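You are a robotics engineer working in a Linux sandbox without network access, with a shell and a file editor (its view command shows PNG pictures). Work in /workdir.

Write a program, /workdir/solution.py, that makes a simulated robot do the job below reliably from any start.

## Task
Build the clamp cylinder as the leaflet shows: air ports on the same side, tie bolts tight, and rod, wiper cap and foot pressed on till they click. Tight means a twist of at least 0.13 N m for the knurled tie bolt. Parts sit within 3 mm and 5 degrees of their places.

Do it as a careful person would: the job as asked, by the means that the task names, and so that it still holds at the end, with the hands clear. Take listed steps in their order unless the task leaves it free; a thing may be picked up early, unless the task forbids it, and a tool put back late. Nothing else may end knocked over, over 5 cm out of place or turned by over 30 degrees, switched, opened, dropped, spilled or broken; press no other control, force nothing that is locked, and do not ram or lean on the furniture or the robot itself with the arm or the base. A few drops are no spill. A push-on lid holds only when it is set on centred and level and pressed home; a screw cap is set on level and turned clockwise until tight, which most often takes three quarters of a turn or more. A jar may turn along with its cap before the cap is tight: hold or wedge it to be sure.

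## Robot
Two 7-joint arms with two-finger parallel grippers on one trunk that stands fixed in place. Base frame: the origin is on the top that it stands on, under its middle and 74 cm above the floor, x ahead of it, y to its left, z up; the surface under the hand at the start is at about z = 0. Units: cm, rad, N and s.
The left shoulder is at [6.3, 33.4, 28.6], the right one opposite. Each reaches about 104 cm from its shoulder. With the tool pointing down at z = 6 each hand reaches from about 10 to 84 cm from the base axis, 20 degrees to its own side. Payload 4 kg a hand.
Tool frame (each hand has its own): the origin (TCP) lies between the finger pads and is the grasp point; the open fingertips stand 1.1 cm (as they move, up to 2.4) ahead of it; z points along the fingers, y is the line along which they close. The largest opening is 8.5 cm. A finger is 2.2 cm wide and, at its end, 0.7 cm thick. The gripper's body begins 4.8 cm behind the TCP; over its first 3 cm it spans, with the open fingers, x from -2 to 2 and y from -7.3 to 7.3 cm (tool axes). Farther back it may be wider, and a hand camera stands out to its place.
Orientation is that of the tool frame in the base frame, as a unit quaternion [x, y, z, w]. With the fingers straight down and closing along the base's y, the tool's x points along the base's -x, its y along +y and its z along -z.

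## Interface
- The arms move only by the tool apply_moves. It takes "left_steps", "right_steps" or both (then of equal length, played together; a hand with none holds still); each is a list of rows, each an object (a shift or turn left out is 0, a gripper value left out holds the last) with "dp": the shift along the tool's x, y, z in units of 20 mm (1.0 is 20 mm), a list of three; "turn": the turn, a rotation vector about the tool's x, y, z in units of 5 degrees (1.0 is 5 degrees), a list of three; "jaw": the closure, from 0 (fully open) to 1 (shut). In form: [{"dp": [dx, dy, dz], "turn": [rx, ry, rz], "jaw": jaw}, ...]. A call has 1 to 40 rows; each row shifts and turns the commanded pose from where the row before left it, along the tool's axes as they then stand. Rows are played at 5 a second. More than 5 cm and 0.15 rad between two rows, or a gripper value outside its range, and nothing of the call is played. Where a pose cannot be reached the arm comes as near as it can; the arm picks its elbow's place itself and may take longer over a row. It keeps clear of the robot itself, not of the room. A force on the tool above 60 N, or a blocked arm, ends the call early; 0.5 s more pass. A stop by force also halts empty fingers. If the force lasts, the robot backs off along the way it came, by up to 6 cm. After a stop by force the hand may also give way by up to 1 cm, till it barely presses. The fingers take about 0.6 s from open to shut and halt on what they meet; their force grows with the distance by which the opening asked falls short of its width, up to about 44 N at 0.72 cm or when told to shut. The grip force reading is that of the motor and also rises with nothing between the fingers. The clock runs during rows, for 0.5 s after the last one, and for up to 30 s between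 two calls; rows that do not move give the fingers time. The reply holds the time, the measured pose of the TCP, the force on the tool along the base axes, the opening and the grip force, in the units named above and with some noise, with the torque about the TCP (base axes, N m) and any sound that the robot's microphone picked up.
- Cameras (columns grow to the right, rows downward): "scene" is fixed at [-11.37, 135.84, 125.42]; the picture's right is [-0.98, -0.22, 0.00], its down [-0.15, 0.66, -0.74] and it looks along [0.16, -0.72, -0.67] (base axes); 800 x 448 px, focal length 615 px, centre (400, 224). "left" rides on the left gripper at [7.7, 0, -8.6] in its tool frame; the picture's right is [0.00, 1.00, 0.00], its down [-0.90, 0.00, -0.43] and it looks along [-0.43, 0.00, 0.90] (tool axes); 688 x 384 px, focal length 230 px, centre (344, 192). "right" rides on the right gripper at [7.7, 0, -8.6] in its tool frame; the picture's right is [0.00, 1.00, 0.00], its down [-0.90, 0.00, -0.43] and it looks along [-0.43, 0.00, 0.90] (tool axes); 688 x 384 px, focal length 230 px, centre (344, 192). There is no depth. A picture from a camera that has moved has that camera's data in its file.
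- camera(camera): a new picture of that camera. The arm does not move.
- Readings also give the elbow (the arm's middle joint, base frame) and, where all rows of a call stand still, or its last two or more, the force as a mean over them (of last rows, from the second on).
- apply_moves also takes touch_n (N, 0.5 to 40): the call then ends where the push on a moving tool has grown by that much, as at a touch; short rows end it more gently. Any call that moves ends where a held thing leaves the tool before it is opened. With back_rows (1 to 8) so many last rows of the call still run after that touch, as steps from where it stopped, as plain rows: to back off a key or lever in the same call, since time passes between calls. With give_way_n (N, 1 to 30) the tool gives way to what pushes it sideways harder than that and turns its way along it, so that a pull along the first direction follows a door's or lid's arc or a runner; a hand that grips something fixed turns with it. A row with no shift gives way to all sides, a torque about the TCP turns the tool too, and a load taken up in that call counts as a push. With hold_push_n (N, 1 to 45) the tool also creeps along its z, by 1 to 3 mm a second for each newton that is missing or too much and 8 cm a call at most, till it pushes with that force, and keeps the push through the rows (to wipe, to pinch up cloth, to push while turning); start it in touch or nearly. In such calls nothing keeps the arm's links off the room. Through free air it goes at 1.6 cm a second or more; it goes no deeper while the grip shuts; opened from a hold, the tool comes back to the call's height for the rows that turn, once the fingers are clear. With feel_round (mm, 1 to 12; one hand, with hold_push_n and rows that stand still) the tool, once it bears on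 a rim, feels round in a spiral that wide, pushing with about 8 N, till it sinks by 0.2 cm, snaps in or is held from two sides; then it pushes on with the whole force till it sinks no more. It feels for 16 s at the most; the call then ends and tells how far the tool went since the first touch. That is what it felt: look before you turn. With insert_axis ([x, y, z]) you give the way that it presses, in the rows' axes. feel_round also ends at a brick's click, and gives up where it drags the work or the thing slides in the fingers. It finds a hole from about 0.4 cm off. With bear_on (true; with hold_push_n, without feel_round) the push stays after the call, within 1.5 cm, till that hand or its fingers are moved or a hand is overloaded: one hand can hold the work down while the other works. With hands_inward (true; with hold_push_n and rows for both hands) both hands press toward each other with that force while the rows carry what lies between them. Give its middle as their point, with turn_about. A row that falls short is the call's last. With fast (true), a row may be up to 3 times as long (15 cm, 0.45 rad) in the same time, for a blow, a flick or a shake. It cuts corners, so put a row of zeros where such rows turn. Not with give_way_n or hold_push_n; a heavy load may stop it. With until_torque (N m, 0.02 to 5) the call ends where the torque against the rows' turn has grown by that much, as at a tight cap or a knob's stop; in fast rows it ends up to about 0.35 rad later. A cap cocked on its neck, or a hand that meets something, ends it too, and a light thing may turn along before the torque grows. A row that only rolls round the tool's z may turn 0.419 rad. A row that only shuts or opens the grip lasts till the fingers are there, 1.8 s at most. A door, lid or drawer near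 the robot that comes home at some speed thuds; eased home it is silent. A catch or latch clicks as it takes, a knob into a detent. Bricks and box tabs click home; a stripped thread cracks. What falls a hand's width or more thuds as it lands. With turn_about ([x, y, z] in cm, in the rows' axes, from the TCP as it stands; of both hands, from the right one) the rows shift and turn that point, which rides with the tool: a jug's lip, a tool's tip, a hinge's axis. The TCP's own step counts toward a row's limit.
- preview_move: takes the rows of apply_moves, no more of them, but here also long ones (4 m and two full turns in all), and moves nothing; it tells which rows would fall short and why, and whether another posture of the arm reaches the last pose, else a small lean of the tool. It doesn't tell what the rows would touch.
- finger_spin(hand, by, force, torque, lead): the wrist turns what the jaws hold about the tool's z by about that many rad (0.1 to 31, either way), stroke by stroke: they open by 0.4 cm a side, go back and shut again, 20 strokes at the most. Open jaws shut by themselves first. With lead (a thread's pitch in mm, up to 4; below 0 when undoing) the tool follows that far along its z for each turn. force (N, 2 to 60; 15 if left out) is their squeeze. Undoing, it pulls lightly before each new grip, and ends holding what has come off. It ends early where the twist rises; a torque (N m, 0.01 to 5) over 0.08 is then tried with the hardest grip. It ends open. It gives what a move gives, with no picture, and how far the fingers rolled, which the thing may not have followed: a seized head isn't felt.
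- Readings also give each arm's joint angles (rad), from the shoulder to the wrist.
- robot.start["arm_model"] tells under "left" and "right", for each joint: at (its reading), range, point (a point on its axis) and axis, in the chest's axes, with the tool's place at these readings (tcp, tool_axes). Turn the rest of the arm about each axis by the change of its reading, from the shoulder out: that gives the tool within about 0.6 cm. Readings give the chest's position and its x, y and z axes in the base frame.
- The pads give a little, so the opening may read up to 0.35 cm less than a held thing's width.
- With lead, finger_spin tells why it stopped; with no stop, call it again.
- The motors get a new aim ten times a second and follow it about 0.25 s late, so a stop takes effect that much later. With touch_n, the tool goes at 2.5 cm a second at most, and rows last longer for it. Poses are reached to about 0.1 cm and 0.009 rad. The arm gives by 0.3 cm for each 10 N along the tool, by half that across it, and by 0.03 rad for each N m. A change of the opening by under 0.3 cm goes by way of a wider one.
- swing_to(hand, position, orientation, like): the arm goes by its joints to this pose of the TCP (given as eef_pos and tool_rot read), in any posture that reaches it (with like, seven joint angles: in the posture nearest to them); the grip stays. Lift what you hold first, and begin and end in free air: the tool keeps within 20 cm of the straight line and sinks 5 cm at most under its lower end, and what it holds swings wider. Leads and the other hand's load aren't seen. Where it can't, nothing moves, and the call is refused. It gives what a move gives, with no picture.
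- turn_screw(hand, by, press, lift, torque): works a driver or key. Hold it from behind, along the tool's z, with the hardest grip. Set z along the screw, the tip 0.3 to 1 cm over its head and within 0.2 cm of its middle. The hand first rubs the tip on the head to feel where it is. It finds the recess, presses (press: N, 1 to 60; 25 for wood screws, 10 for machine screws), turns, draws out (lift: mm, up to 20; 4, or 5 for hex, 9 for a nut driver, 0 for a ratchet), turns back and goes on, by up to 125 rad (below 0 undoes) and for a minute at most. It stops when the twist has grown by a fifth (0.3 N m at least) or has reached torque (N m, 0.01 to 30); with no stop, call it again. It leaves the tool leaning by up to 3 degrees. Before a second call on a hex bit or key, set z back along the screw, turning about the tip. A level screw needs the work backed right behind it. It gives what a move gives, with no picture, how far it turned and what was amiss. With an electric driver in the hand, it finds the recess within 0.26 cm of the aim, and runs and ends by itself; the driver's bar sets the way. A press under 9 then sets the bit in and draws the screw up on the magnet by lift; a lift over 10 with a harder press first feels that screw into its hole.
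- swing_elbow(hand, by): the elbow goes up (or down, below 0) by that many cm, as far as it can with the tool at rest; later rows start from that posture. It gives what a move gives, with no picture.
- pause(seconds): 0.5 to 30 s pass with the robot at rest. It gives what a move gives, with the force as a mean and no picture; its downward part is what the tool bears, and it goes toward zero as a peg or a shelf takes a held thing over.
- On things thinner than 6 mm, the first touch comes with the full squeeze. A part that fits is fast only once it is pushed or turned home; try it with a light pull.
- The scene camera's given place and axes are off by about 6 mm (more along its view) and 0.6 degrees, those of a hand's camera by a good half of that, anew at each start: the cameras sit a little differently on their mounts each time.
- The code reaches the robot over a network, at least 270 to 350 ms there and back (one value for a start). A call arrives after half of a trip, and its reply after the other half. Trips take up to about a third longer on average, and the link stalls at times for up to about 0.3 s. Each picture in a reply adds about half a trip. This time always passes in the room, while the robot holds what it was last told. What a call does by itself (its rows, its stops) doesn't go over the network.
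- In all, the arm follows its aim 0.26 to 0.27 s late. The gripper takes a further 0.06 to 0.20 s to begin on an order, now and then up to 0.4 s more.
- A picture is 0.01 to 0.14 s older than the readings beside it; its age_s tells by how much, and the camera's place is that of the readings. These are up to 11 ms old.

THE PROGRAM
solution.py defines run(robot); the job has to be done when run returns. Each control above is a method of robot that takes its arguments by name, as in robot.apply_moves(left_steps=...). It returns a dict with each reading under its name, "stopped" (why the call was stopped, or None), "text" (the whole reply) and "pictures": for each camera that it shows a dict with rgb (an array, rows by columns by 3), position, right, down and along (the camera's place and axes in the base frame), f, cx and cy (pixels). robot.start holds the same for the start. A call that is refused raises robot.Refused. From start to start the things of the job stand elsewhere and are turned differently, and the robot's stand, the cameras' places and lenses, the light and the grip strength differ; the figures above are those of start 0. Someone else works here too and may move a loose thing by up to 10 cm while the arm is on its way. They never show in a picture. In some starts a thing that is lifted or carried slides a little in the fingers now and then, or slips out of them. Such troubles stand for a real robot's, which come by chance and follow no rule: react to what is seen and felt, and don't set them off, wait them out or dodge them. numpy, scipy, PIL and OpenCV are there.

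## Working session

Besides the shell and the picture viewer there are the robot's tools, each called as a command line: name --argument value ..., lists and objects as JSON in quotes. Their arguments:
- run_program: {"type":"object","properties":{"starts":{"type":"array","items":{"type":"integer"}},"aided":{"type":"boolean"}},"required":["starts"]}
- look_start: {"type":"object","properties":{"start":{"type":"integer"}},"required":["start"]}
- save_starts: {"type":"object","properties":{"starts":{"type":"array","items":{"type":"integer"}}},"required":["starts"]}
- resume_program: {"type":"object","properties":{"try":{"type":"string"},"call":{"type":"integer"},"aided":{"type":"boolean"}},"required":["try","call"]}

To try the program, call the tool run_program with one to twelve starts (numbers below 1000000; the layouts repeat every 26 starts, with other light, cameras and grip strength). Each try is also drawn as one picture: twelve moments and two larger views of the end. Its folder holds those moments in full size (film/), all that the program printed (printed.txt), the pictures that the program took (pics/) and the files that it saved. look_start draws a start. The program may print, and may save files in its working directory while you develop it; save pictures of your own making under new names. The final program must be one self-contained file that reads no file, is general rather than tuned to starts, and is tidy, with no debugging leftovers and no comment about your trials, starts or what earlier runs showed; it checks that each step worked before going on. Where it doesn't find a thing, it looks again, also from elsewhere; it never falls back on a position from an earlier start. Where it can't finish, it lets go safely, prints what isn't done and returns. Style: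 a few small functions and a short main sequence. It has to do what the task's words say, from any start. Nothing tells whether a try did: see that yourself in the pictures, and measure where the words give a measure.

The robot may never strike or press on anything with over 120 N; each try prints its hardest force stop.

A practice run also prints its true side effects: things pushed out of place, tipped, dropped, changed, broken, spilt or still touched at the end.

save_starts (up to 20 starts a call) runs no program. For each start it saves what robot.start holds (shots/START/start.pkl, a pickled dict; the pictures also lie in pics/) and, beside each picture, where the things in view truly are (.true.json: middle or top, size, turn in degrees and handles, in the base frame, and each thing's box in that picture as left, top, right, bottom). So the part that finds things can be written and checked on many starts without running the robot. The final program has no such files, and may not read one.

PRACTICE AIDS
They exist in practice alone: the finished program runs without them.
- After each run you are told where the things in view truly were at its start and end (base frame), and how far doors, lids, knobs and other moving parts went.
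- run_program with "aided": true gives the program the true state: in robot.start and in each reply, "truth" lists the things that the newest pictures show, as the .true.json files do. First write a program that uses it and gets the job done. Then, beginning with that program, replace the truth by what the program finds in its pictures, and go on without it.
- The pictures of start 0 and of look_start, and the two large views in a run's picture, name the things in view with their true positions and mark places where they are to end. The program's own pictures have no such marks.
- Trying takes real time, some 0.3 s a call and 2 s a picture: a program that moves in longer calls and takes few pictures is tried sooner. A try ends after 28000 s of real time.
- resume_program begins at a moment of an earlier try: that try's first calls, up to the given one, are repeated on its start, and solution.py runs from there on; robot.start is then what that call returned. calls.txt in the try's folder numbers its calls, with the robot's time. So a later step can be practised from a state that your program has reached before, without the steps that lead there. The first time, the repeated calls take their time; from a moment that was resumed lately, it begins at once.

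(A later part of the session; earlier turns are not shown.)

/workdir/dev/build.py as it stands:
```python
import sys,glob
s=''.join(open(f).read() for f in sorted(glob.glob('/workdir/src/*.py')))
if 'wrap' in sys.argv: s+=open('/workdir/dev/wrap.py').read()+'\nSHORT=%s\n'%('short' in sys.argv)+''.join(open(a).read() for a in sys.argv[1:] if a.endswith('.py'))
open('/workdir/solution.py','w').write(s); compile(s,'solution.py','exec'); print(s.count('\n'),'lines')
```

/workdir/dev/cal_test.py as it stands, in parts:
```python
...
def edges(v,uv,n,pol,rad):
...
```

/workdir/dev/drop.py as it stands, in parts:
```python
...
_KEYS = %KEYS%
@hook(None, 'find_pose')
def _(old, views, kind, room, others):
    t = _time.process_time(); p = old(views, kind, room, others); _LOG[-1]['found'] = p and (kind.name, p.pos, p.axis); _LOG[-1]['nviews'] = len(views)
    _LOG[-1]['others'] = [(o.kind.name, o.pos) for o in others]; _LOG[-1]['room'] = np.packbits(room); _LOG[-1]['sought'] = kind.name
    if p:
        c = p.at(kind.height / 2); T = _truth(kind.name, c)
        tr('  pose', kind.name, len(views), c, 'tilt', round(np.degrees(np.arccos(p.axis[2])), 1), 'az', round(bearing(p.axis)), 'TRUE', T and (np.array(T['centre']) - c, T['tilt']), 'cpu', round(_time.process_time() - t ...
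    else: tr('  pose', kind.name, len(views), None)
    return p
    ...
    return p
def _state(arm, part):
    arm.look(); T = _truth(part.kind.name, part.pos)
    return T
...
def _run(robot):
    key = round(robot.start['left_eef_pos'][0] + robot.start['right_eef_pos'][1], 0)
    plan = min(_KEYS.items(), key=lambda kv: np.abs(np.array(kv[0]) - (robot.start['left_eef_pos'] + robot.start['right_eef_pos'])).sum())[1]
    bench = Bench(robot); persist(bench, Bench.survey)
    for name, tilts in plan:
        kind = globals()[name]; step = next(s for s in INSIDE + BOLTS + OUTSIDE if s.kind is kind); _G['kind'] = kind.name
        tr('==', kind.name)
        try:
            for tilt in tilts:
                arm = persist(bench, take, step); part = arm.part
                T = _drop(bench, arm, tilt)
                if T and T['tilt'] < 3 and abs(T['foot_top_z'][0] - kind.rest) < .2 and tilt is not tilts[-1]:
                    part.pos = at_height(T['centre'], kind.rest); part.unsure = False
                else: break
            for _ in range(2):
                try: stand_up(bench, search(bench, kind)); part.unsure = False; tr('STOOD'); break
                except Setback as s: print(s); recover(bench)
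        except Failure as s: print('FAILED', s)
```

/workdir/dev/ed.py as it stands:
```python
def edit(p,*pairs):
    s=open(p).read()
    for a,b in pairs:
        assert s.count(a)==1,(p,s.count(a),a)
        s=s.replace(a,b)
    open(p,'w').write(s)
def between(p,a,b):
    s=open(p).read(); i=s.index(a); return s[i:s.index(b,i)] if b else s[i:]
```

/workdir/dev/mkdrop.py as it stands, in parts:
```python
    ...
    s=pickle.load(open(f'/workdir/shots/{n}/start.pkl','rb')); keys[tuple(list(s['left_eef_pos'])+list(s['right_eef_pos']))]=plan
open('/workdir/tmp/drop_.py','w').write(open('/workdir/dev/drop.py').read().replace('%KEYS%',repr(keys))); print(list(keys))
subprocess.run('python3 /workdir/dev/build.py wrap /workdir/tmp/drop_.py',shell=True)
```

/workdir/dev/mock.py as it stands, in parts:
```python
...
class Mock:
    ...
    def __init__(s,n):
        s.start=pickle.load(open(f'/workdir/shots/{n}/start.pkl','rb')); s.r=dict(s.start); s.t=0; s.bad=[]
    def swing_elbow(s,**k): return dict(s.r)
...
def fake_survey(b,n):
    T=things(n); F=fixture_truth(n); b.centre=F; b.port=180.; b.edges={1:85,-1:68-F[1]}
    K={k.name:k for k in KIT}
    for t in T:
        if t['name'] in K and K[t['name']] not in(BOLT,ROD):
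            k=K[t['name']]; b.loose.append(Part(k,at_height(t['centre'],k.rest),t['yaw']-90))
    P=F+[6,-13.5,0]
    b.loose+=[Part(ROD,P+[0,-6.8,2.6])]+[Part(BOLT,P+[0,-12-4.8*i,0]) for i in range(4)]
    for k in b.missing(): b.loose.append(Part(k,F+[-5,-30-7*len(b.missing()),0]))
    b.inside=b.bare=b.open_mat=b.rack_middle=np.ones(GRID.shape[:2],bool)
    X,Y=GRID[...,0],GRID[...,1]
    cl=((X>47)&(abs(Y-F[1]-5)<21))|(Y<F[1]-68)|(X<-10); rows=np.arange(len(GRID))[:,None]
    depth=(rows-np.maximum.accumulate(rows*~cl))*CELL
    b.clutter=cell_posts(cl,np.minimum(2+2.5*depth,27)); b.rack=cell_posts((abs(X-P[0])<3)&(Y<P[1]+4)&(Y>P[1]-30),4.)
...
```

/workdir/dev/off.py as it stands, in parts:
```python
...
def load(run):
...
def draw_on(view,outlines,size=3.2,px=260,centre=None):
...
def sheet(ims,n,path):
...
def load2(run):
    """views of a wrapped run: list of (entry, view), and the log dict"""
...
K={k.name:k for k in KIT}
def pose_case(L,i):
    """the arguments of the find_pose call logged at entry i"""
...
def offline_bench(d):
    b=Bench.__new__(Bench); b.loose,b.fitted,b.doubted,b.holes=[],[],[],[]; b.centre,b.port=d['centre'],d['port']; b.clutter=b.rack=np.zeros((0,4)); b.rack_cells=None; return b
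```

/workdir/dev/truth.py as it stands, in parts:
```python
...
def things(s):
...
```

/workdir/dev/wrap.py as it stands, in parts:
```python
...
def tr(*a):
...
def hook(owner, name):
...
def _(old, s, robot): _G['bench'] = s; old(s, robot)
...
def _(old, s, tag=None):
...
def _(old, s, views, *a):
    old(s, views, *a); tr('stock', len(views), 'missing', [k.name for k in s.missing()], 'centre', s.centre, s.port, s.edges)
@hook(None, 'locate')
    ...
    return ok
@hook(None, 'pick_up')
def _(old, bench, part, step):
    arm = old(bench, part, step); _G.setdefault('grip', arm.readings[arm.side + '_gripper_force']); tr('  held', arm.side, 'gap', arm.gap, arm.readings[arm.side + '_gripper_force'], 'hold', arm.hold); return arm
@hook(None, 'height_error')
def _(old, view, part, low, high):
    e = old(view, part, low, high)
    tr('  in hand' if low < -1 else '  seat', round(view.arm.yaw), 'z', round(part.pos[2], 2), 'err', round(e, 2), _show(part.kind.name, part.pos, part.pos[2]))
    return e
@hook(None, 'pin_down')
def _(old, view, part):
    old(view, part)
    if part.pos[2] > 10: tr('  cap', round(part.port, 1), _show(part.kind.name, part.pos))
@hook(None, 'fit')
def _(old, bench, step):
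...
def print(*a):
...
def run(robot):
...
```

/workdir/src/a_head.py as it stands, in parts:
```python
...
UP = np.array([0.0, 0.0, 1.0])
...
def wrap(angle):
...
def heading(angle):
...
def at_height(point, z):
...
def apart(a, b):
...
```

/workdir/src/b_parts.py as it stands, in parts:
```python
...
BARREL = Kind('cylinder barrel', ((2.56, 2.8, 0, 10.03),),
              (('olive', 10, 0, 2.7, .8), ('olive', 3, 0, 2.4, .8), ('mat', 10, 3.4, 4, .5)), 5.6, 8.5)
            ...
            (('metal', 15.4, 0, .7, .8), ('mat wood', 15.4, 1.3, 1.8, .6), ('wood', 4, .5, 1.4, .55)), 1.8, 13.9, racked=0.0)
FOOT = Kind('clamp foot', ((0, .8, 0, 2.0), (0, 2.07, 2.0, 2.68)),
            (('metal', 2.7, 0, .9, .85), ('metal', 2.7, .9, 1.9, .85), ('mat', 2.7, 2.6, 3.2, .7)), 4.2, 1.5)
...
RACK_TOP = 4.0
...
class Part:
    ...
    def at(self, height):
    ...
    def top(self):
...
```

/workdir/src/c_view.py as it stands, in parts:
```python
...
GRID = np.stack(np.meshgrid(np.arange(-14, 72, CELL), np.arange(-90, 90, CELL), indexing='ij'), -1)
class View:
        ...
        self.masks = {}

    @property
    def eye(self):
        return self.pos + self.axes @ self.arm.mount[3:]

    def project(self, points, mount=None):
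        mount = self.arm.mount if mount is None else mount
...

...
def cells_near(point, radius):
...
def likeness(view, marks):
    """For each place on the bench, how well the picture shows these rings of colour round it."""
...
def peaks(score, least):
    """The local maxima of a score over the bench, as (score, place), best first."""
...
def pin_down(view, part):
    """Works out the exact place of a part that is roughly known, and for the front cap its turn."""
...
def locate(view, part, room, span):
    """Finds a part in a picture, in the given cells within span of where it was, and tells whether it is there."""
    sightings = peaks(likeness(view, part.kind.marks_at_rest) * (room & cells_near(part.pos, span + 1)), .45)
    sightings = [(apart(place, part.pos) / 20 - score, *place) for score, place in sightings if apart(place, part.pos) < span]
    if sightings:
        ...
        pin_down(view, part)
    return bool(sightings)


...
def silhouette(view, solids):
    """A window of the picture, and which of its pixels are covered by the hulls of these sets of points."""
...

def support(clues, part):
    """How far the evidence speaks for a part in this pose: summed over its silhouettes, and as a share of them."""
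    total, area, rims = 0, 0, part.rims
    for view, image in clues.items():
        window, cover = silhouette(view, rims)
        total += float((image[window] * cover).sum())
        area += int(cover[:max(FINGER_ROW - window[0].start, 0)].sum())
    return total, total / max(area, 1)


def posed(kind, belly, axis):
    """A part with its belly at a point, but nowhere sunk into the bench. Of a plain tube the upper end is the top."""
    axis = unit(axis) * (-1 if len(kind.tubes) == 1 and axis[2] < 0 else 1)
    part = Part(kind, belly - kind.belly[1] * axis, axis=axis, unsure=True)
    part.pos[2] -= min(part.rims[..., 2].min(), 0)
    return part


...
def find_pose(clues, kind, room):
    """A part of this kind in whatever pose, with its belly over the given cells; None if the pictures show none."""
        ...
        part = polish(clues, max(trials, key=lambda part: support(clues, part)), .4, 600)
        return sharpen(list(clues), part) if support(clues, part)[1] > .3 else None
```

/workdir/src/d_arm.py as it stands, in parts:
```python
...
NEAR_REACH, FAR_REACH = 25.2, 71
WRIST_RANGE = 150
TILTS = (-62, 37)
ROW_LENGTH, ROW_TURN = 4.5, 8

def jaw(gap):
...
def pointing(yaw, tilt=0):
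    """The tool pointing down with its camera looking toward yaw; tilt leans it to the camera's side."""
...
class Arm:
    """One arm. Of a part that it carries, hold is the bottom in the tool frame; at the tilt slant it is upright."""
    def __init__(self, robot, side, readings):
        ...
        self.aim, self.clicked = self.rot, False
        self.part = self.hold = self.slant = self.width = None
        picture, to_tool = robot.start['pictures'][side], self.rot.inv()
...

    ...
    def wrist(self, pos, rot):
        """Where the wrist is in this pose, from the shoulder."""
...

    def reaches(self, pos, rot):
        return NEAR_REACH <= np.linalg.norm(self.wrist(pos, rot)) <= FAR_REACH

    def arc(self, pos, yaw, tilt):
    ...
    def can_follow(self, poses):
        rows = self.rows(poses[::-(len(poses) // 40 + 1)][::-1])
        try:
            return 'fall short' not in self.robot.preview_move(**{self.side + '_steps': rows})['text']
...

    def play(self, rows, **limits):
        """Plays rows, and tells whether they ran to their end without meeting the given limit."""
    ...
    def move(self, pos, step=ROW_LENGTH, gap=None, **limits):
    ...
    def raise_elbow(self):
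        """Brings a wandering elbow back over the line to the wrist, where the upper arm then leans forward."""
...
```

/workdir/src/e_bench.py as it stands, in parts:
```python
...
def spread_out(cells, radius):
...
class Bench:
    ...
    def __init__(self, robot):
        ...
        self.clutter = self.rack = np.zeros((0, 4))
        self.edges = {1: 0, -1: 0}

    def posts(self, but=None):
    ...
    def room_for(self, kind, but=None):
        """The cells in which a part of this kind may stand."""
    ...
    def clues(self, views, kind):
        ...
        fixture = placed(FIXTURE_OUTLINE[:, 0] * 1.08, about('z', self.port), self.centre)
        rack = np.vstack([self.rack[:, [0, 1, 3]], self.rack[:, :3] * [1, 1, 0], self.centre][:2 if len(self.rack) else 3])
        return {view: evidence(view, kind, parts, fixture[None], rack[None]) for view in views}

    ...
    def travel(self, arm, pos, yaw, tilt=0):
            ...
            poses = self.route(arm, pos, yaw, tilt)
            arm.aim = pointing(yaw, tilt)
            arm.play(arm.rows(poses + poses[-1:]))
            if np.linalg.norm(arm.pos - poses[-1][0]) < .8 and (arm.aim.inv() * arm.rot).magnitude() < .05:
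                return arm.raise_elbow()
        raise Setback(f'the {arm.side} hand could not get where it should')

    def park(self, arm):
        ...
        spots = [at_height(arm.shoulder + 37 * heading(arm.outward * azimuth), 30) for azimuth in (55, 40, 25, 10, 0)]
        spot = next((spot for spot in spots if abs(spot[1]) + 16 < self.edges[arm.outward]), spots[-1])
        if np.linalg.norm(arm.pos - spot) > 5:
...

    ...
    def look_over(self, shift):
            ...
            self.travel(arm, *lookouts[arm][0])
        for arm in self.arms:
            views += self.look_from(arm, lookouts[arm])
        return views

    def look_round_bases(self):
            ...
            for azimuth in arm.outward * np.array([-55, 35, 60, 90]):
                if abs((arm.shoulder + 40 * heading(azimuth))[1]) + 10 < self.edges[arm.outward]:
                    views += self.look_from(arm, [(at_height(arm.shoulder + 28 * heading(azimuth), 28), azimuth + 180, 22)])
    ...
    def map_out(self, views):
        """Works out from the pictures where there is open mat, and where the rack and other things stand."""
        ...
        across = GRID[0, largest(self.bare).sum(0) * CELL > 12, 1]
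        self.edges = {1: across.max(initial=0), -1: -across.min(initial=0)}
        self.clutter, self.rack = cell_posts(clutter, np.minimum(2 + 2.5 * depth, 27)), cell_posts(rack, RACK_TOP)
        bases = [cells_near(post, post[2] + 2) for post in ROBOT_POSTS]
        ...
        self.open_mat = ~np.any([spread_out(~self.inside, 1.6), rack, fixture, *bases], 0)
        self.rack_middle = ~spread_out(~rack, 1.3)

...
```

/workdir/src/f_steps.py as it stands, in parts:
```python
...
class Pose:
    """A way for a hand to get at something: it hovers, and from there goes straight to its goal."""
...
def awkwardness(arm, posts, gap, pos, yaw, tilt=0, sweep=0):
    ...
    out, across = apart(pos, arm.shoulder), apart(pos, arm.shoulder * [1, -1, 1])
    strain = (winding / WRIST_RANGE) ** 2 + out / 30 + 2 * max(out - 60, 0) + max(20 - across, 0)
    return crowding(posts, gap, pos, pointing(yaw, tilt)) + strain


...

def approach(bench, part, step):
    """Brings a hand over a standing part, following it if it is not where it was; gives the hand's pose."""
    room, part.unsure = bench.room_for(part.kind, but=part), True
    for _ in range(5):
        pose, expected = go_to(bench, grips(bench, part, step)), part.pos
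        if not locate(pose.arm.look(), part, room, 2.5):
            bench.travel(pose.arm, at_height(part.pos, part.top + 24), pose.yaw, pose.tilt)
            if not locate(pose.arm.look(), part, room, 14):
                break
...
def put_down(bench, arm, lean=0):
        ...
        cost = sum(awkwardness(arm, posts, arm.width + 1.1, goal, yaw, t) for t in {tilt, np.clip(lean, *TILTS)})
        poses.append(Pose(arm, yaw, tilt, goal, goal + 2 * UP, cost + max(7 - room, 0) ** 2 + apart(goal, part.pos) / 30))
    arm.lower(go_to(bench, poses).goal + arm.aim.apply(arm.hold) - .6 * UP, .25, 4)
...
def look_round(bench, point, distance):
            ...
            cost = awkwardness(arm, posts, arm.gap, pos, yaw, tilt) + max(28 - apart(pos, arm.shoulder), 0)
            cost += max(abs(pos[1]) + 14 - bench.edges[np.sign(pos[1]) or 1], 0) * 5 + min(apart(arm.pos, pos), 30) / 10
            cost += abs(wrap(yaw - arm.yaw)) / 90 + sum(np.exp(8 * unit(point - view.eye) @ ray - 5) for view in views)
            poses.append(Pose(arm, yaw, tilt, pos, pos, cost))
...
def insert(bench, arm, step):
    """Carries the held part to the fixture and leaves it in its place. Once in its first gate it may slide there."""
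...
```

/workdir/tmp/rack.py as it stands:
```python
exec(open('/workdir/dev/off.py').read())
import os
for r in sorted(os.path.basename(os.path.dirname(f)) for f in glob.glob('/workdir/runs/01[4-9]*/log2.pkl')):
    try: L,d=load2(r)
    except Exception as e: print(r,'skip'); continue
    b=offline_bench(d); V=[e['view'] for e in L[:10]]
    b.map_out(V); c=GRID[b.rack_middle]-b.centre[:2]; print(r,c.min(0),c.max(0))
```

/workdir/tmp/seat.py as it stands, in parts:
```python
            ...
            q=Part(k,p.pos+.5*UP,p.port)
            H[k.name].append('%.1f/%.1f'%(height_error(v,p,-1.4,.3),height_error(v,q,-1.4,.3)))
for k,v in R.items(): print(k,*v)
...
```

```bash
cd /workdir && python3 - <<'E'
exec(open('/workdir/dev/ed.py').read())
edit('src/e_bench.py',("np.vstack([self.rack[:, [0, 1, 3]], self.rack[:, :3] * [1, 1, 0], self.centre][:2 if len(self.rack) else 3])","np.vstack([self.rack[:, [0, 1, 3]], self.rack[:, :3] * [1, 1, 0]])"))
edit('tmp/rack.py',("    b=offline_bench(d);","    if d['centre'] is None: continue\n    b=offline_bench(d);"))
E
python3 tmp/rack.py | tr '\n' ';'
cat >> dev/off.py <<'E'
def pose_clues(L,d,i,cache={}):
    V,k,room,oth=pose_case(L,i)
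    if id(d) not in cache: cache[id(d)]=offline_bench(d); cache[id(d)].map_out([e['view'] for e in L[:10]])
    b=cache[id(d)]; b.loose=oth
    return b.clues(V,k),k,room
def pose_report(L,d,i):
    import time; t=time.time()
    clues,k,room=pose_clues(L,d,i); p=find_pose(clues,k,room)
    T=[t for j in range(i-L[i]['nviews']+1,i+1) for t in L[j]['truth'] if t['name']==k.name]
    if not p: print(i,k.name,len(clues),None); return clues,None
    c=p.at(k.height/2); T=min(T,key=lambda t:np.linalg.norm(t['centre']-c))
    print(i,k.name,len(clues),'d',np.array(T['centre'])-c,'tilt',np.degrees(np.arccos(p.axis[2])).round(1),T['tilt'],'share',round(support(clues,p)[1],2),'t',round(time.time()-t)); return clues,p
E
cat > tmp/l.py <<'E'
exec(open('/workdir/dev/off.py').read())
L,d=load2('017_start5'); L6,d6=load2('017_start6')
for LL,dd,ix in ((L,d,(20,40,55,30)),(L6,d6,(30,50,61,76))):
    for i in ix: pose_report(LL,dd,i)
E
python3 tmp/l.py
```

```text
014_start16 [  3.41 -42.  ] [  8.21 -10.8 ];014_start21 [  3.58 -42.2 ] [  8.78 -11.  ];014_start9 [  3.79 -42.21] [  8.59 -11.01];015_start16 [  3.81 -42.  ] [  8.61 -10.8 ];015_start19 [  3.6  -41.79] [  9.2  -10.99];015_start21 [  3.6  -42.18] [  9.2  -10.98];015_start22 [  3.81 -42.01] [  9.01 -10.81];015_start4 [  3.81 -41.99] [  8.61 -10.79];015_start9 [  3.79 -41.81] [  8.59 -11.01];016_start16 [  3.79 -42.  ] [  8.59 -10.8 ];016_start26 [  3.79 -41.99] [  8.59 -10.79];016_start27 [  3.8 -42.2] [  8.6 -11. ];016_start29 [  3.8 -42. ] [  8.6 -10.8];017_start5 [  3.4 -42. ] [  8.6 -10.8];017_start6 [  3.82 -42.02] [  8.62 -10.82];20 knurled tie bolt 3 d [0.06 0.07 0.02] tilt 0.4 0 share 0.46 t 8
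40 bronze bush 3 d [ 0.03 -0.03 -0.03] tilt 1.1 0 share 0.39 t 2
55 bronze bush 15 d [ 0.03 -0.03 -0.03] tilt 0.3 0 share 0.51 t 9
30 knurled tie bolt 6 d [ 0.01  0.03 -0.07] tilt 87.4 87 share 0.91 t 4
30 piston rod 3 d [  7.91  20.84 -10.66] tilt 126.0 0 share 0.54 t 8
50 piston rod 3 d [-0.02 -0.04 -0.1 ] tilt 0.5 0 share 0.34 t 7
61 clamp foot 6 d [-0.09  0.06 -0.26] tilt 178.2 180 share 0.77 t 3
76 clamp foot 3 None
```

```bash
cd /workdir && grep -h " stock " runs/01[5-7]*/trace.txt | awk '{print $(NF-3),$(NF-2),$(NF-1),$NF}' | sed 's/np.float64//g' | cut -c1-40 | awk '{printf "%d/%d ", substr($2,2), substr($4,2)}' | tr ' ' '\n' | sort | uniq -c | tr '\n' ';'; cat > tmp/l.py <<'E'
exec(open('/workdir/dev/off.py').read())
import os
for r in sorted(os.path.basename(os.path.dirname(f)) for f in glob.glob('/workdir/runs/01[5-9]*/log2.pkl')):
    L,d=load2(r); out=[]
    for e in L:
        if e['tag']=='approach' and e['kind'] and K[e['kind']].racked is not None:
            k=K[e['kind']]; T=[t for t in e['truth'] if t['name']==k.name and apart(t['centre'],e['pos'])<3.5 and t['tilt']<3]
            if not T: continue
            v=e['view']; c=cells_near(np.array(T[0]['centre']),.6)
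            s=[ndimage.gaussian_filter(likeness(v,m),1)[c].max() for m in (k.marks_at_rest,[(a.replace('metal','steel'),*b) for a,*b in k.marks_at_rest])]
            out.append(k.name.split()[-1][0]+'%.1f/%.1f'%tuple(s))
    print(r,*out[:9])
E
python3 tmp/l.py
```

```text
      8 54/74;      1 59/69;      1 60/69;      4 64/64;      1 64/65;      2 69/59;      2 70/59;      1 70/60;     24 74/54;      2 75/55;      1 75/56;      2 79/49;      1 80/49;      1 84/44;      1 86/46;015_start16 p1.1/1.2 r0.8/1.1 b1.0/1.2 b1.0/1.2 b1.0/1.2
015_start19 p1.2/1.2 r0.9/1.1
015_start21 p1.1/1.2 r0.6/1.0
015_start22 p1.1/1.2 r1.0/1.2
015_start4 p1.1/1.2 r0.8/1.1 b1.0/1.2 b1.0/1.1 b1.0/1.2
015_start9 p1.1/1.2 r1.0/1.2 b1.1/1.2 b1.1/1.1 b1.1/1.2
016_start16 p1.1/1.2 r0.8/1.1 b1.0/1.2 b1.0/1.2 b1.0/1.2
016_start26 p1.1/1.2 r0.8/1.1 b1.0/1.2 b0.4/0.4 b0.3/0.5 b1.1/1.2 b0.2/0.4 b1.1/1.2 b0.1/0.3
016_start27 p1.1/1.2 r0.9/1.1 b1.1/1.2 b1.1/1.1 b1.1/1.2 b1.0/1.2
016_start29 p1.1/1.2 r0.9/1.2 b1.0/1.2
017_start5 b1.1/1.2 b1.0/1.2 b1.1/1.2 b1.1/1.2 p1.1/1.2
017_start6 r0.9/1.1
```

```bash
cd /workdir && python3 - <<'E'
exec(open('/workdir/dev/ed.py').read())
c='src/c_view.py'
edit(c,(between(c,"    sightings = peaks(likeness(view, part.kind.marks_at_rest)","    return bool(sightings)"),
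'''    near = np.clip(1 - (np.linalg.norm(GRID - part.pos[:2], axis=2) / span / 2) ** 2, 0, 1)
    sightings = peaks(likeness(view, part.kind.marks_at_rest) * room * near, .42)
    sightings = [place for _, place in sightings if apart(place, part.pos) < span]
    if sightings:
        part.pos, part.axis = at_height(sightings[0], part.kind.rest), UP
        pin_down(view, part)
'''),
(between(c,"def support(","def posed("),'''def support(clues, part):
    """How far the evidence speaks for a part in this pose: as an area, and as a share of it in the second best view."""
    total, shares, rims = 0, [], part.rims
    for view, image in clues.items():
        window, cover = silhouette(view, rims)
        pixels = float((image[window] * cover).sum())
        total += pixels * ((rims.mean((0, 1)) - view.eye) @ view.look / view.focal) ** 2
        shares.append(pixels / max(cover.sum(), 1))
    return total, sorted(shares)[-2]


'''),
('''    def project(''','''    @property
    def look(self):
        return self.axes @ cv2.Rodrigues(self.arm.mount[:3])[0][:, 2]

    def project('''),
("with its belly at a point, but nowhere sunk into the bench. Of a plain tube the upper end is the top.","with its belly at a point, but neither sunk nor afloat. Of a plain tube the upper end is the top."),
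("    part.pos[2] -= min(part.rims[..., 2].min(), 0)\n","    lowest = part.rims[..., 2].min()\n    part.pos[2] += (0 if lowest < .4 else min(lowest, RACK_TOP + 1.5)) - lowest\n"))
d='src/d_arm.py'
edit(d,("        self.part = self.hold =","        self.ends = (-np.inf, np.inf)\n        self.part = self.hold ="),
('''    def reaches(self, pos, rot):
        return NEAR_REACH <= np.linalg.norm(self.wrist(pos, rot)) <= FAR_REACH
''','''    def leeway(self, pos, rot):
        """How far hand and wrist stay from the ends of the bench, where walls may stand."""
        across = pos[1], self.shoulder[1] + self.wrist(pos, rot)[1]
        return min(min(across) - self.ends[0], self.ends[1] - max(across))

    def reaches(self, pos, rot):
        return NEAR_REACH <= np.linalg.norm(self.wrist(pos, rot)) <= FAR_REACH and self.leeway(pos, rot) > WALL_ROOM
'''),
('''        rows = self.rows(poses[::-(len(poses) // 40 + 1)][::-1])
''','''        if min(self.leeway(*pose) for pose in poses) < min(WALL_ROOM, self.leeway(self.pos, self.rot) - 1):
            return False
        rows = self.rows(poses[::-(len(poses) // 40 + 1)][::-1])
'''),
("TILTS = (-62, 37)\n","WALL_ROOM = 8\nTILTS = (-62, 37)\n"))
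e='src/e_bench.py'
edit(e,("        self.edges = {1: 0, -1: 0}\n",""),
('''        self.edges = {1: across.max(initial=0), -1: -across.min(initial=0)}
''','''        for arm in self.arms:
            arm.ends = across.min(initial=-42), across.max(initial=42)
'''),
("if abs(spot[1]) + 16 < self.edges[arm.outward]), spots[-1])","if arm.leeway(spot, pointing(0)) > 16), spots[-1])"),
("if abs((arm.shoulder + 40 * heading(azimuth))[1]) + 10 < self.edges[arm.outward]:","if arm.leeway(arm.shoulder + 40 * heading(azimuth), pointing(0)) > 10:"),
('''            arm.aim = pointing(yaw, tilt)
            arm.play(arm.rows(poses + poses[-1:]))
''','''            arm.aim, stride = pointing(yaw, tilt), 5 if max(abs(tilt), abs(arm.tilt)) > 28 else len(poses)
            for first in range(0, len(poses), stride):
                arm.play(arm.rows(poses[first:first + stride] + poses[first:first + stride][-1:]))
                arm.raise_elbow()
'''),
("                return arm.raise_elbow()\n","                return\n"),
("~spread_out(~rack, 1.3)","~spread_out(~rack, 2.2)"))
f='src/f_steps.py'
edit(f,("+ max(20 - across, 0)\n","+ max(20 - across, 0)\n    strain += max(20 - arm.leeway(pos, pointing(yaw, tilt)), 0) / 4\n"),
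("            cost += max(abs(pos[1]) + 14 - bench.edges[np.sign(pos[1]) or 1], 0) * 5 + min(apart(arm.pos, pos), 30) / 10\n            cost += abs(wrap(yaw - arm.yaw)) / 90 + sum(",
 "            cost += min(apart(arm.pos, pos), 30) / 10 + abs(wrap(yaw - arm.yaw)) / 90\n            cost += sum("),
("        poses.append(Pose(arm, yaw, tilt, goal, goal + 2 * UP, cost + max(7 - room, 0) ** 2 + apart(goal, part.pos) / 30))",
 "        cost += max(7 - room, 0) ** 2 + max(28 - arm.leeway(goal, pointing(0)), 0) / 2 + apart(goal, part.pos) / 30\n        poses.append(Pose(arm, yaw, tilt, goal, goal + 2 * UP, cost))"),
('''    room, part.unsure = bench.room_for(part.kind, but=part), True
''','''    room, part.unsure = bench.room_for(part.kind, but=part), True
    near, far = (2.5, 14) if part.kind.racked is None else (1.2, 1.2)
'''),("part, room, 2.5)","part, room, near)"),("part, room, 14)","part, room, far)"))
edit('dev/wrap.py',("s.port, s.edges)","s.port, np.array(s.arms[0].ends))"))
edit('dev/off.py',("b.rack_cells=None;","b.arms=[];"))
edit('dev/mock.py',("b.edges={1:85,-1:68-F[1]}","[setattr(a,'ends',(F[1]-65,F[1]+65)) for a in b.arms]"))
edit('dev/drop.py',("def _(old, views, kind, room, others):\n    t = _time.process_time(); p = old(views, kind, room, others)","def _(old, views, kind, room):\n    others = [o for o in _G['bench'].loose + _G['bench'].fitted if not o.unsure]\n    t = _time.process_time(); p = old(views, kind, room)"))
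E
cat > tmp/l.py <<'E'
exec(open('/workdir/dev/off.py').read())
for r in ('017_start5','017_start6'):
    L,d=load2(r)
    for i,e in enumerate(L):
        if 'sought' in e and e['nviews']<7: pose_report(L,d,i)
E
python3 tmp/l.py; tail -22 runs/017_start6/trace.txt | grep -v " lower \|cannot\| stock " | cut -c1-170
```

```text
20 knurled tie bolt 3 d [0.06 0.07 0.02] tilt 0.4 0 share 0.51 t 13
27 knurled tie bolt 3 d [ 0.08 -0.01 -0.08] tilt 88.2 87 share 0.85 t 11
30 knurled tie bolt 6 d [ 0.01  0.03 -0.04] tilt 87.4 87 share 0.93 t 7
33 knurled tie bolt 3 d [ 0.07 -0.02 -0.1 ] tilt 88.4 87 share 0.85 t 9
36 knurled tie bolt 6 d [-0.05  0.01 -0.03] tilt 87.7 87 share 0.9 t 7
40 bronze bush 3 d [ 0.03 -0.03 -0.03] tilt 1.1 0 share 0.38 t 3
90 piston 3 d [ 0.11  0.04 -0.12] tilt 119.2 118 share 0.51 t 3
93 piston 6 d [ 0.04  0.03 -0.07] tilt 117.4 118 share 0.94 t 4
96 piston 3 d [-0.04 -0.01 -0.05] tilt 40.2 41 share 0.79 t 7
99 piston 6 d [-0.02  0.01 -0.04] tilt 40.5 41 share 0.9 t 6
102 piston 3 d [ 0.02 -0.02  0.02] tilt 0.4 0 share 0.82 t 3
105 piston 6 d [ 0.01 -0.01  0.03] tilt 0.7 0 share 0.87 t 4
24 piston rod 3 d [ 0.25  0.02 -0.05] tilt 94.2 94 share 0.6 t 9
27 piston rod 6 d [ 0.04 -0.01 -0.03] tilt 93.4 94 share 0.77 t 10
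30 piston rod 3 d [ 0.01 -0.04  0.01] tilt 0.5 0 share 0.31 t 13
33 piston rod 6 None
50 piston rod 3 None
53 piston rod 6 None
58 clamp foot 3 d [-0.11 -0.05 -0.16] tilt 173.5 180 share 0.81 t 3
61 clamp foot 6 d [-0.07 -0.06 -0.17] tilt 173.5 180 share 0.83 t 5
64 clamp foot 3 d [-0.14 -0.11  0.16] tilt 59.6 61 share 0.72 t 3
67 clamp foot 6 d [-0.12  0.02  0.05] tilt 63.7 61 share 0.95 t 5
70 clamp foot 3 d [-0.06  0.15  0.02] tilt 65.2 61 share 0.87 t 2
73 clamp foot 6 d [-0.   -0.01  0.2 ] tilt 58.5 61 share 0.97 t 5
76 clamp foot 3 None
  835.0    go stand_up right -173 -30 [ 39.   -52.38   3.2 ] cost 2.2
  851.5    play right 16 {} [ 28.47 -52.25  10.24] -220.1 gap 4.13 25.9 F [-0.4, -0.6, -0.7] Mz 0.02  stopped in row 15 (right hand): the arm was blocked (upper arm on so
  851.5    TRAVEL FAILED right [ 28.52 -52.04   5.5 ] 140 28.68 at [ 28.47 -52.25  10.24] -220 [-1.255, 0.86, -0.895, 1.815, 0.513, 1.311, -0.59]
  851.5 PRINT stopped in row 15 (right hand): the arm was blocked (upper arm on something outside); the commanded pose is now the measured one
  860.0    play right 7 {} [ 28.57 -52.11  10.04] -220.0 gap 4.13 25.5 F [0.1, 0.5, -0.7] Mz 0.02  stopped in row 6 (right hand): the arm was blocked (upper arm on somet
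  860.0    TRAVEL FAILED right [ 28.52 -52.04   5.5 ] 140 28.68 at [ 28.57 -52.11  10.04] -220 [-1.253, 0.862, -0.887, 1.817, 0.506, 1.3, -0.578]
  866.1    go look_round right 180 0 [ 41.17 -33.71  28.78] cost 3.8
  872.9    go look_round right 30 0 [ 32.74 -35.72  28.78] cost 11.2
  879.1    go look_round right 90 0 [ 60.   -51.61  28.78] cost 13.7
  879.1   pose clamp foot 3 None
  879.1 PRINT the clamp foot is not to be seen
  892.3    go put_down right 140 29 [ 28.52 -52.04   3.5 ] cost 2.4
  898.3 == dust boot
  904.0   locate dust boot right -220 0 True [ 53.91 -36.57   0.  ] moved 0.2  TRUE d=[-0.01 -0.03] z=[0.0, 2.0] yaw=130.0 tilt=0
  912.2   held right gap 2.65 25.7 hold [ 0.05 -0.    2.78]
  917.7 DROPPED dust boot plain (array([-0.1,  0.9]), [0.0, 2.0], 0)
  921.8   locate dust boot right -220 0 True [ 53.94 -36.86   0.  ] moved 0.1  TRUE d=[-0.04  0.06] z=[0.0, 2.0] yaw=121.0 tilt=0
  930.4   held right gap 2.64 25.7 hold [ 0.02 -0.    2.95]
  938.9    play right 17 {} [ 47.74 -48.45  12.29] -160.1 gap 2.64 25.4 F [0.7, -0.3, -0.4] Mz -0.01  stopped in row 16 (right hand): the arm was blocked (upper arm on so
  938.9    TRAVEL FAILED right [ 47.65 -48.45   4.54] 200 -62.0 at [ 47.74 -48.45  12.29] -160 [-1.225, 0.826, -0.304, 2.363, 1.299, -0.876, 0.113]
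  938.9 PRINT FAILED stopped in row 16 (right hand): the arm was blocked (upper arm on something outside); the commanded pose is now the measured one
```

```bash
cd /workdir && sed -i 's/if support(clues, part)\[1\] > .3 else None/if support(clues, part)[1] > .2 else None/' src/c_view.py && cat > tmp/l.py <<'E'
exec(open('/workdir/dev/off.py').read())
L,d=load2('017_start6'); ims=[]
for i in (61,67,73):
    clues,p=pose_report(L,d,i)
    for v in list(clues)[3:]: ims.append(draw_on(v,[p.rims.reshape(-1,1,3)],size=3.2,px=300))
sheet(ims,3,'/workdir/tmp/a.png')
E
python3 tmp/l.py
```

```text
61 clamp foot 6 d [-0.07 -0.06 -0.17] tilt 173.5 180 share 0.83 t 7
67 clamp foot 6 d [-0.12  0.02  0.05] tilt 63.7 61 share 0.95 t 6
73 clamp foot 6 d [-0.   -0.01  0.2 ] tilt 58.5 61 share 0.97 t 6
```

View /workdir/tmp/a.png

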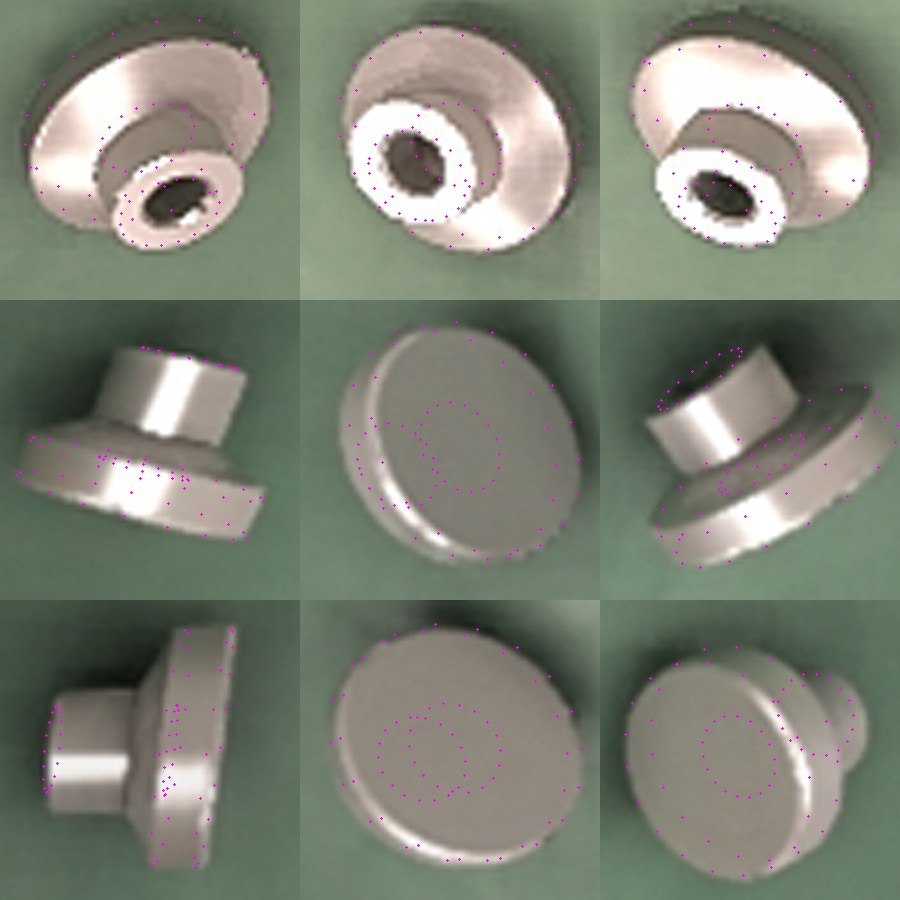

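```bash
cd /workdir && sed -i 's/((0, .8, 0, 2.0), (0, 2.07, 2.0, 2.68))/((0, 1.0, 0, 1.45), (0, 2.07, 1.85, 2.68))/' src/b_parts.py && python3 tmp/l.py && python3 - <<'E'
s=open('/workdir/dev/drop.py').read()
head=s[:s.index("def _state(")]
open('/workdir/dev/slip.py','w').write(head+'''
@hook(None, 'pick_up')
def _(old, bench, part, step):
    arm = old(bench, part, step); start = arm.robot.start
    plan = min(_KEYS.items(), key=lambda kv: np.abs(np.array(kv[0]) - (start['left_eef_pos'] + start['right_eef_pos'])).sum())[1]
    name = next((n for n in plan if globals()[n.rstrip('!')] is part.kind), None)
    if name:
        plan.remove(name); rng = np.random.default_rng(int(arm.readings['time'] * 10)); v = [*rng.normal(0, .15, 2).tolist(), 0]
        if name.endswith('!'): arm.aim = pointing(arm.yaw, arm.tilt - 45); arm.move(arm.pos)
        tr('INJECT', name)
        arm.play([{'dp': v}, {'jaw': jaw(arm.width + .5), 'dp': v}, {'dp': v}, {'dp': v}, {'jaw': 1}, {}, {}, {}, {}])
    return arm
''')
E
cat > dev/mkslip.py <<'E'
import sys,pickle,subprocess
plans=eval(sys.argv[1]); keys={}
for n,plan in plans.items():
    s=pickle.load(open(f'/workdir/shots/{n}/start.pkl','rb')); keys[tuple(list(s['left_eef_pos'])+list(s['right_eef_pos']))]=plan.split()
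open('/workdir/tmp/slip_.py','w').write(open('/workdir/dev/slip.py').read().replace('%KEYS%',repr(keys))); print(len(keys))
subprocess.run('python3 /workdir/dev/build.py wrap %s /workdir/tmp/slip_.py'%' '.join(sys.argv[2:]),shell=True)
E
python3 - <<'E'
import sys; sys.path.insert(0,'/workdir/dev')
from data import *
for n in range(26):
    P=[t['centre'] for t in things(n) if t['name']=='piston'][0]; print(n,(round(P[0]-6),round(P[1]+13.5)),end=' ')
E
python3 dev/mock.py 4 7 21 24 2>&1 | grep -v done | cut -c1-200
```

```text
61 clamp foot 6 d [-0.08  0.02  0.03] tilt 179.2 180 share 0.8 t 7
67 clamp foot 6 d [-0.12 -0.02  0.06] tilt 60.6 61 share 0.93 t 5
73 clamp foot 6 d [ 0.02 -0.02  0.05] tilt 61.0 61 share 0.97 t 5
0 (31, 10) 1 (31, 5) 2 (31, 10) 3 (31, 10) 4 (31, 20) 5 (31, 10) 6 (31, 0) 7 (31, 0) 8 (31, 10) 9 (31, 5) 10 (31, 10) 11 (31, 10) 12 (26, 15) 13 (26, 5) 14 (31, 10) 15 (26, -5) 16 (31, -10) 17 (31, 15) 18 (31, 15) 19 (26, -5) 20 (31, 5) 21 (26, 15) 22 (31, -10) 23 (31, 10) 24 (31, 0) 25 (31, 0) 4 1032 cpu 18 pist:L(109.6) ring:L/25 plat:L/31 rod:L(3.9) buff:L/25 bolt:R(1.5) 0
7 1053 cpu 10 pist:R(98.9) seal:L/9 rod:R(2.4) buff:L/36 cap:R/18 0
21 1057 cpu 10 buff:L(4.9) pist:L(111.1) seal:L/18 ring:L/31(9.4) buff:R(8.5) bolt:R(1.5) bolt:R(1.5) 2
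24 1065 cpu 14 pist:R(98.9) seal:L/18 ring:L/37(10.1) plat:R(3.0) rod:R(5.0) bush:R/10(2.4) bolt:R(1.5) cap:R/25 0
```

```bash
cd /workdir && python3 dev/mkslip.py "{17:'BOLT FOOT BARREL!',21:'ROD BUSH! WIPER!',19:'PISTON BOLT BOOT!',24:'SEAL FRONT_CAP BUSH FOOT'}" short
```

```text
1649 lines
4
```

run_program --starts '[17,21,19,24]' --aided true

```text
start 17: the program ran to its end; ended at 772 s after 451 calls; force stops 0; side effects: none; picture: runs/018_start17/film.png
truly, at the start (base frame, cm): yellow buffer middle [30.2, 40.5, 0.5], turned 67.0 degrees; yellow buffer middle [20.0, 11.2, 0.5], turned 91.0 degrees; piston middle [37.0, 1.5, 4.8], turned -90.0 degrees; blue piston seal middle [29.0, 30.9, 0.4], turned -54.0 degrees; black guide ring middle [39.3, 62.1, 0.4], turned -108.0 degrees; piston plate middle [12.7, 48.2, 0.4], turned 17.0 degrees; cylinder barrel middle [40.0, 35.2, 5.0], turned -1.0 degrees; front end cap middle [52.5, 44.6, 2.0], turned -41.0 degrees; bronze bush middle [38.4, 9.3, 1.6], turned -65.0 degrees; dust boot middle [46.7, -22.2, 1.0], turned -124.0 degrees; piston rod middle [37.0, -5.3, 10.2], turned -90.0 degrees; red wiper cap middle [14.6, 21.5, 1.0], turned 0.0 degrees; clamp foot middle [21.0, -4.0, 1.4], turned -90.0 degrees; knurled tie bolt middle [37.0, -10.5, 7.7], turned -90.0 degrees; knurled tie bolt middle [37.0, -15.3, 7.7], turned -90.0 degrees; knurled tie bolt middle [37.0, -20.1, 7.7], turned -90.0 degrees
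truly, at the end (base frame, cm): cylinder barrel middle [31.0, 15.0, 7.6], turned -4.0 degrees; front end cap middle [30.4, 15.0, 14.2], turned -92.0 degrees; bronze bush middle [31.0, 15.0, 15.3], turned -65.0 degrees; dust boot middle [46.7, -22.2, 1.0], turned -124.0 degrees; piston rod middle [31.0, 15.0, 13.1], turned -100.0 degrees; red wiper cap middle [14.6, 21.5, 1.0], turned 0.0 degrees; clamp foot middle [21.0, -4.0, 1.4], turned -90.0 degrees; knurled tie bolt middle [44.6, -5.4, 0.6], turned -27.0 degrees; knurled tie bolt middle [37.0, -15.3, 7.7], turned -90.0 degrees; knurled tie bolt middle [37.0, -20.1, 7.7], turned -90.0 degrees; knurled tie bolt middle [37.0, -24.9, 7.7], turned -90.0 degrees; leaflet middle [58.0, 7.3, 13.3], turned -74.0 degrees
the cylinder barrel slipped out of the fingers
the knurled tie bolt slipped out of the fingers
the knurled tie bolt was missed by the fingers
stopped in row 13 (right hand): the arm was blocked (upper arm on something outside); the commanded pose is now the measured one
stopped in row 3 (right hand): the arm was blocked (upper arm on something outside); the commanded pose is now the measured one
stopped in row 4 (right hand): the arm was blocked (upper arm on something outside); the commanded pose is now the measured one
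stopped in row 4 (right hand): the arm was blocked (upper arm on something outside); the commanded pose is now the measured one
stopped, as stopped in row 4 (right hand): the arm was blocked (upper arm on something outside); the commanded pose is now the measured one; not done: fit the knurled tie bolt, fit the knurled tie bolt, fit the knurled tie bolt, fit the knurled tie bolt, tighten the tie bolts, fit the red wiper cap, fit the dust boot, fit the clamp foot

start 21: the program ran to its end; ended at 721 s after 403 calls; force stops 0; side effects: none; picture: runs/018_start21/film.png
truly, at the start (base frame, cm): yellow buffer middle [36.2, 12.5, 0.5], turned -151.0 degrees; yellow buffer middle [-4.1, 36.4, 0.5], turned -110.0 degrees; piston middle [32.0, 1.5, 4.8], turned -90.0 degrees; blue piston seal middle [22.5, 32.1, 0.4], turned -5.0 degrees; black guide ring middle [44.9, 37.0, 0.4], turned 160.0 degrees; piston plate middle [7.6, 19.3, 0.4], turned 89.0 degrees; cylinder barrel middle [14.4, 53.9, 5.0], turned 64.0 degrees; front end cap middle [34.8, 49.2, 2.0], turned -66.0 degrees; bronze bush middle [35.4, 22.0, 1.6], turned -166.0 degrees; dust boot middle [18.5, -3.3, 1.0], turned 131.0 degrees; piston rod middle [32.0, -5.3, 10.2], turned -90.0 degrees; red wiper cap middle [41.0, -22.9, 1.0], turned 85.0 degrees; clamp foot middle [22.3, -18.3, 1.4], turned -143.0 degrees; knurled tie bolt middle [32.0, -10.5, 7.7], turned -90.0 degrees; knurled tie bolt middle [32.0, -15.3, 7.7], turned -90.0 degrees; knurled tie bolt middle [32.0, -20.1, 7.7], turned -90.0 degrees
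truly, at the end (base frame, cm): yellow buffer middle [26.0, 14.9, 3.1], turned -44.0 degrees; yellow buffer middle [-4.1, 36.4, 0.5], turned -110.0 degrees; piston middle [26.0, 15.0, 4.4], turned -94.0 degrees; blue piston seal middle [26.0, 15.0, 4.8], turned -20.0 degrees; black guide ring middle [26.0, 15.0, 5.6], turned 155.0 degrees; piston plate middle [26.0, 15.0, 6.4], turned 134.0 degrees; cylinder barrel middle [14.4, 53.9, 5.0], turned 64.0 degrees; front end cap middle [34.8, 49.2, 2.0], turned -66.0 degrees; bronze bush middle [35.4, 22.0, 1.6], turned -166.0 degrees; dust boot middle [18.4, -3.2, 1.0], turned 132.0 degrees; piston rod middle [52.2, 45.3, 1.1], turned -118.0 degrees; red wiper cap middle [41.0, -22.9, 1.0], turned 85.0 degrees; clamp foot middle [22.3, -18.3, 1.4], turned -143.0 degrees; knurled tie bolt middle [32.0, -10.5, 7.7], turned -90.0 degrees; knurled tie bolt middle [32.0, -15.3, 7.7], turned -90.0 degrees; knurled tie bolt middle [32.0, -20.1, 7.7], turned -90.0 degrees
the piston rod slipped out of the fingers
stopped in row 9 (left hand): the arm was blocked; the commanded pose is now the measured one
stopped in row 9 (left hand): the arm was blocked (hand on something outside); the commanded pose is now the measured one
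stopped in row 9 (left hand): the arm was blocked (hand on something outside); the commanded pose is now the measured one
stopped in row 9 (left hand): the arm was blocked (hand on something outside); the commanded pose is now the measured one
stopped in row 9 (left hand): the arm was blocked (hand on something outside); the commanded pose is now the measured one
stopped, as stopped in row 9 (left hand): the arm was blocked (hand on something outside); the commanded pose is now the measured one; not done: fit the piston rod, fit the yellow buffer, fit the cylinder barrel, fit the front end cap, fit the bronze bush, fit the knurled tie bolt, fit the knurled tie bolt, fit the knurled tie bolt, fit the knurled tie bolt, tighten the tie bolts, fit the red wiper cap, fit the dust boot, fit the clamp foot

start 19: the program ran to its end; ended at 1507 s after 848 calls; force stops 0; side effects: pressed on wallx+ with the arm or base; picture: runs/018_start19/film.png
truly, at the start (base frame, cm): yellow buffer middle [10.5, -21.4, 0.5], turned 26.0 degrees; yellow buffer middle [0.7, 25.5, 0.5], turned 156.0 degrees; piston middle [32.0, -18.5, 4.8], turned -90.0 degrees; blue piston seal middle [22.0, -16.7, 0.4], turned 163.0 degrees; black guide ring middle [8.9, -0.4, 0.4], turned 6.0 degrees; piston plate middle [34.1, 13.2, 0.4], turned 105.0 degrees; cylinder barrel middle [24.4, 38.9, 5.0], turned 61.0 degrees; front end cap middle [15.5, 17.7, 2.0], turned 60.0 degrees; bronze bush middle [14.8, -12.8, 1.6], turned 84.0 degrees; dust boot middle [23.9, -54.5, 1.0], turned 55.0 degrees; piston rod middle [32.0, -25.3, 10.2], turned -90.0 degrees; red wiper cap middle [33.4, 5.9, 1.0], turned -39.0 degrees; clamp foot middle [23.0, -46.9, 1.4], turned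 34.0 degrees; knurled tie bolt middle [32.0, -30.5, 7.7], turned -90.0 degrees; knurled tie bolt middle [32.0, -35.3, 7.7], turned -90.0 degrees; knurled tie bolt middle [32.0, -40.1, 7.7], turned -90.0 degrees
truly, at the end (base frame, cm): cylinder barrel middle [26.1, -5.0, 7.6], turned 61.0 degrees; front end cap middle [25.4, -5.0, 14.2], turned -90.0 degrees; bronze bush middle [26.0, -5.0, 15.3], turned 90.0 degrees; dust boot middle [26.7, -56.7, 1.4], turned 58.0 degrees; piston rod middle [26.1, -5.0, 13.1], turned -31.0 degrees; red wiper cap middle [26.0, -5.0, 16.4], turned 45.0 degrees; clamp foot middle [23.0, -46.9, 1.4], turned 34.0 degrees; knurled tie bolt middle [28.8, -2.2, 9.9], turned 70.0 degrees; knurled tie bolt middle [32.0, -35.3, 7.7], turned -90.0 degrees; knurled tie bolt middle [32.0, -40.1, 7.7], turned -90.0 degrees; knurled tie bolt middle [32.0, -44.9, 7.7], turned -90.0 degrees; leaflet middle [48.6, 3.3, 13.3], turned -88.0 degrees
the piston slipped out of the fingers
the knurled tie bolt slipped out of the fingers
the knurled tie bolt would not go in
stopped in row 9 (right hand): the arm was blocked (upper arm on something outside); the commanded pose is now the measured one
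the dust boot slipped out of the fingers
stopped in row 15 (right hand): the arm was blocked (upper arm on something outside); the commanded pose is now the measured one
stopped in row 3 (right hand): the arm was blocked (upper arm on something outside); the commanded pose is now the measured one
stopped in row 3 (right hand): the arm was blocked (upper arm on something outside); the commanded pose is now the measured one
stopped in row 3 (right hand): the arm was blocked (upper arm on something outside); the commanded pose is now the measured one
stopped in row 4 (right hand): the arm was blocked (upper arm on something outside); the commanded pose is now the measured one
stopped, as stopped in row 4 (right hand): the arm was blocked (upper arm on something outside); the commanded pose is now the measured one; not done: fit the dust boot, fit the clamp foot

start 24: the program ran to its end; ended at 1241 s after 727 calls; force stops 0; side effects: none; picture: runs/018_start24/film.png
truly, at the start (base frame, cm): yellow buffer middle [40.5, 8.0, 0.5], turned -67.0 degrees; yellow buffer middle [14.0, -2.4, 0.5], turned 63.0 degrees; piston middle [37.0, -13.5, 4.8], turned -90.0 degrees; blue piston seal middle [24.8, 40.0, 0.4], turned -115.0 degrees; black guide ring middle [53.4, 27.3, 0.4], turned 179.0 degrees; piston plate middle [9.3, 22.4, 0.4], turned 70.0 degrees; cylinder barrel middle [35.4, 22.6, 5.0], turned 95.0 degrees; front end cap middle [20.3, 23.0, 2.0], turned -65.0 degrees; bronze bush middle [29.0, -29.4, 1.6], turned -17.0 degrees; dust boot middle [45.0, -36.2, 1.0], turned 102.0 degrees; piston rod middle [37.0, -20.3, 10.2], turned -90.0 degrees; red wiper cap middle [19.9, -38.3, 1.0], turned -9.0 degrees; clamp foot middle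 [9.8, -9.1, 1.4], turned 102.0 degrees; knurled tie bolt middle [37.0, -25.5, 7.7], turned -90.0 degrees; knurled tie bolt middle [37.0, -30.3, 7.7], turned -90.0 degrees; knurled tie bolt middle [37.0, -35.1, 7.7], turned -90.0 degrees
truly, at the end (base frame, cm): cylinder barrel middle [31.0, 0.0, 7.6], turned 52.0 degrees; front end cap middle [30.5, 0.0, 14.2], turned -90.0 degrees; bronze bush middle [17.9, -19.4, 1.1], turned 48.0 degrees; dust boot middle [45.0, -36.2, 1.0], turned 102.0 degrees; piston rod middle [31.0, -0.1, 13.1], turned -90.0 degrees; red wiper cap middle [19.9, -38.3, 1.0], turned -9.0 degrees; clamp foot middle [9.8, -9.1, 1.4], turned 102.0 degrees; knurled tie bolt middle [37.0, -25.5, 7.7], turned -90.0 degrees; knurled tie bolt middle [37.0, -30.3, 7.7], turned -90.0 degrees; knurled tie bolt middle [37.0, -35.1, 7.7], turned -90.0 degrees; knurled tie bolt middle [37.0, -39.9, 7.7], turned -90.0 degrees
the blue piston seal slipped out of the fingers
the blue piston seal is not to be seen
the front end cap slipped out of the fingers
the bronze bush slipped out of the fingers
the bronze bush was missed by the fingers
the bronze bush was missed by the fingers
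the bronze bush was missed by the fingers
the bronze bush was missed by the fingers
the bronze bush was missed by the fingers
stopped, as the bronze bush was missed by the fingers; not done: fit the bronze bush, fit the knurled tie bolt, fit the knurled tie bolt, fit the knurled tie bolt, fit the knurled tie bolt, tighten the tie bolts, fit the red wiper cap, fit the dust boot, fit the clamp foot
```

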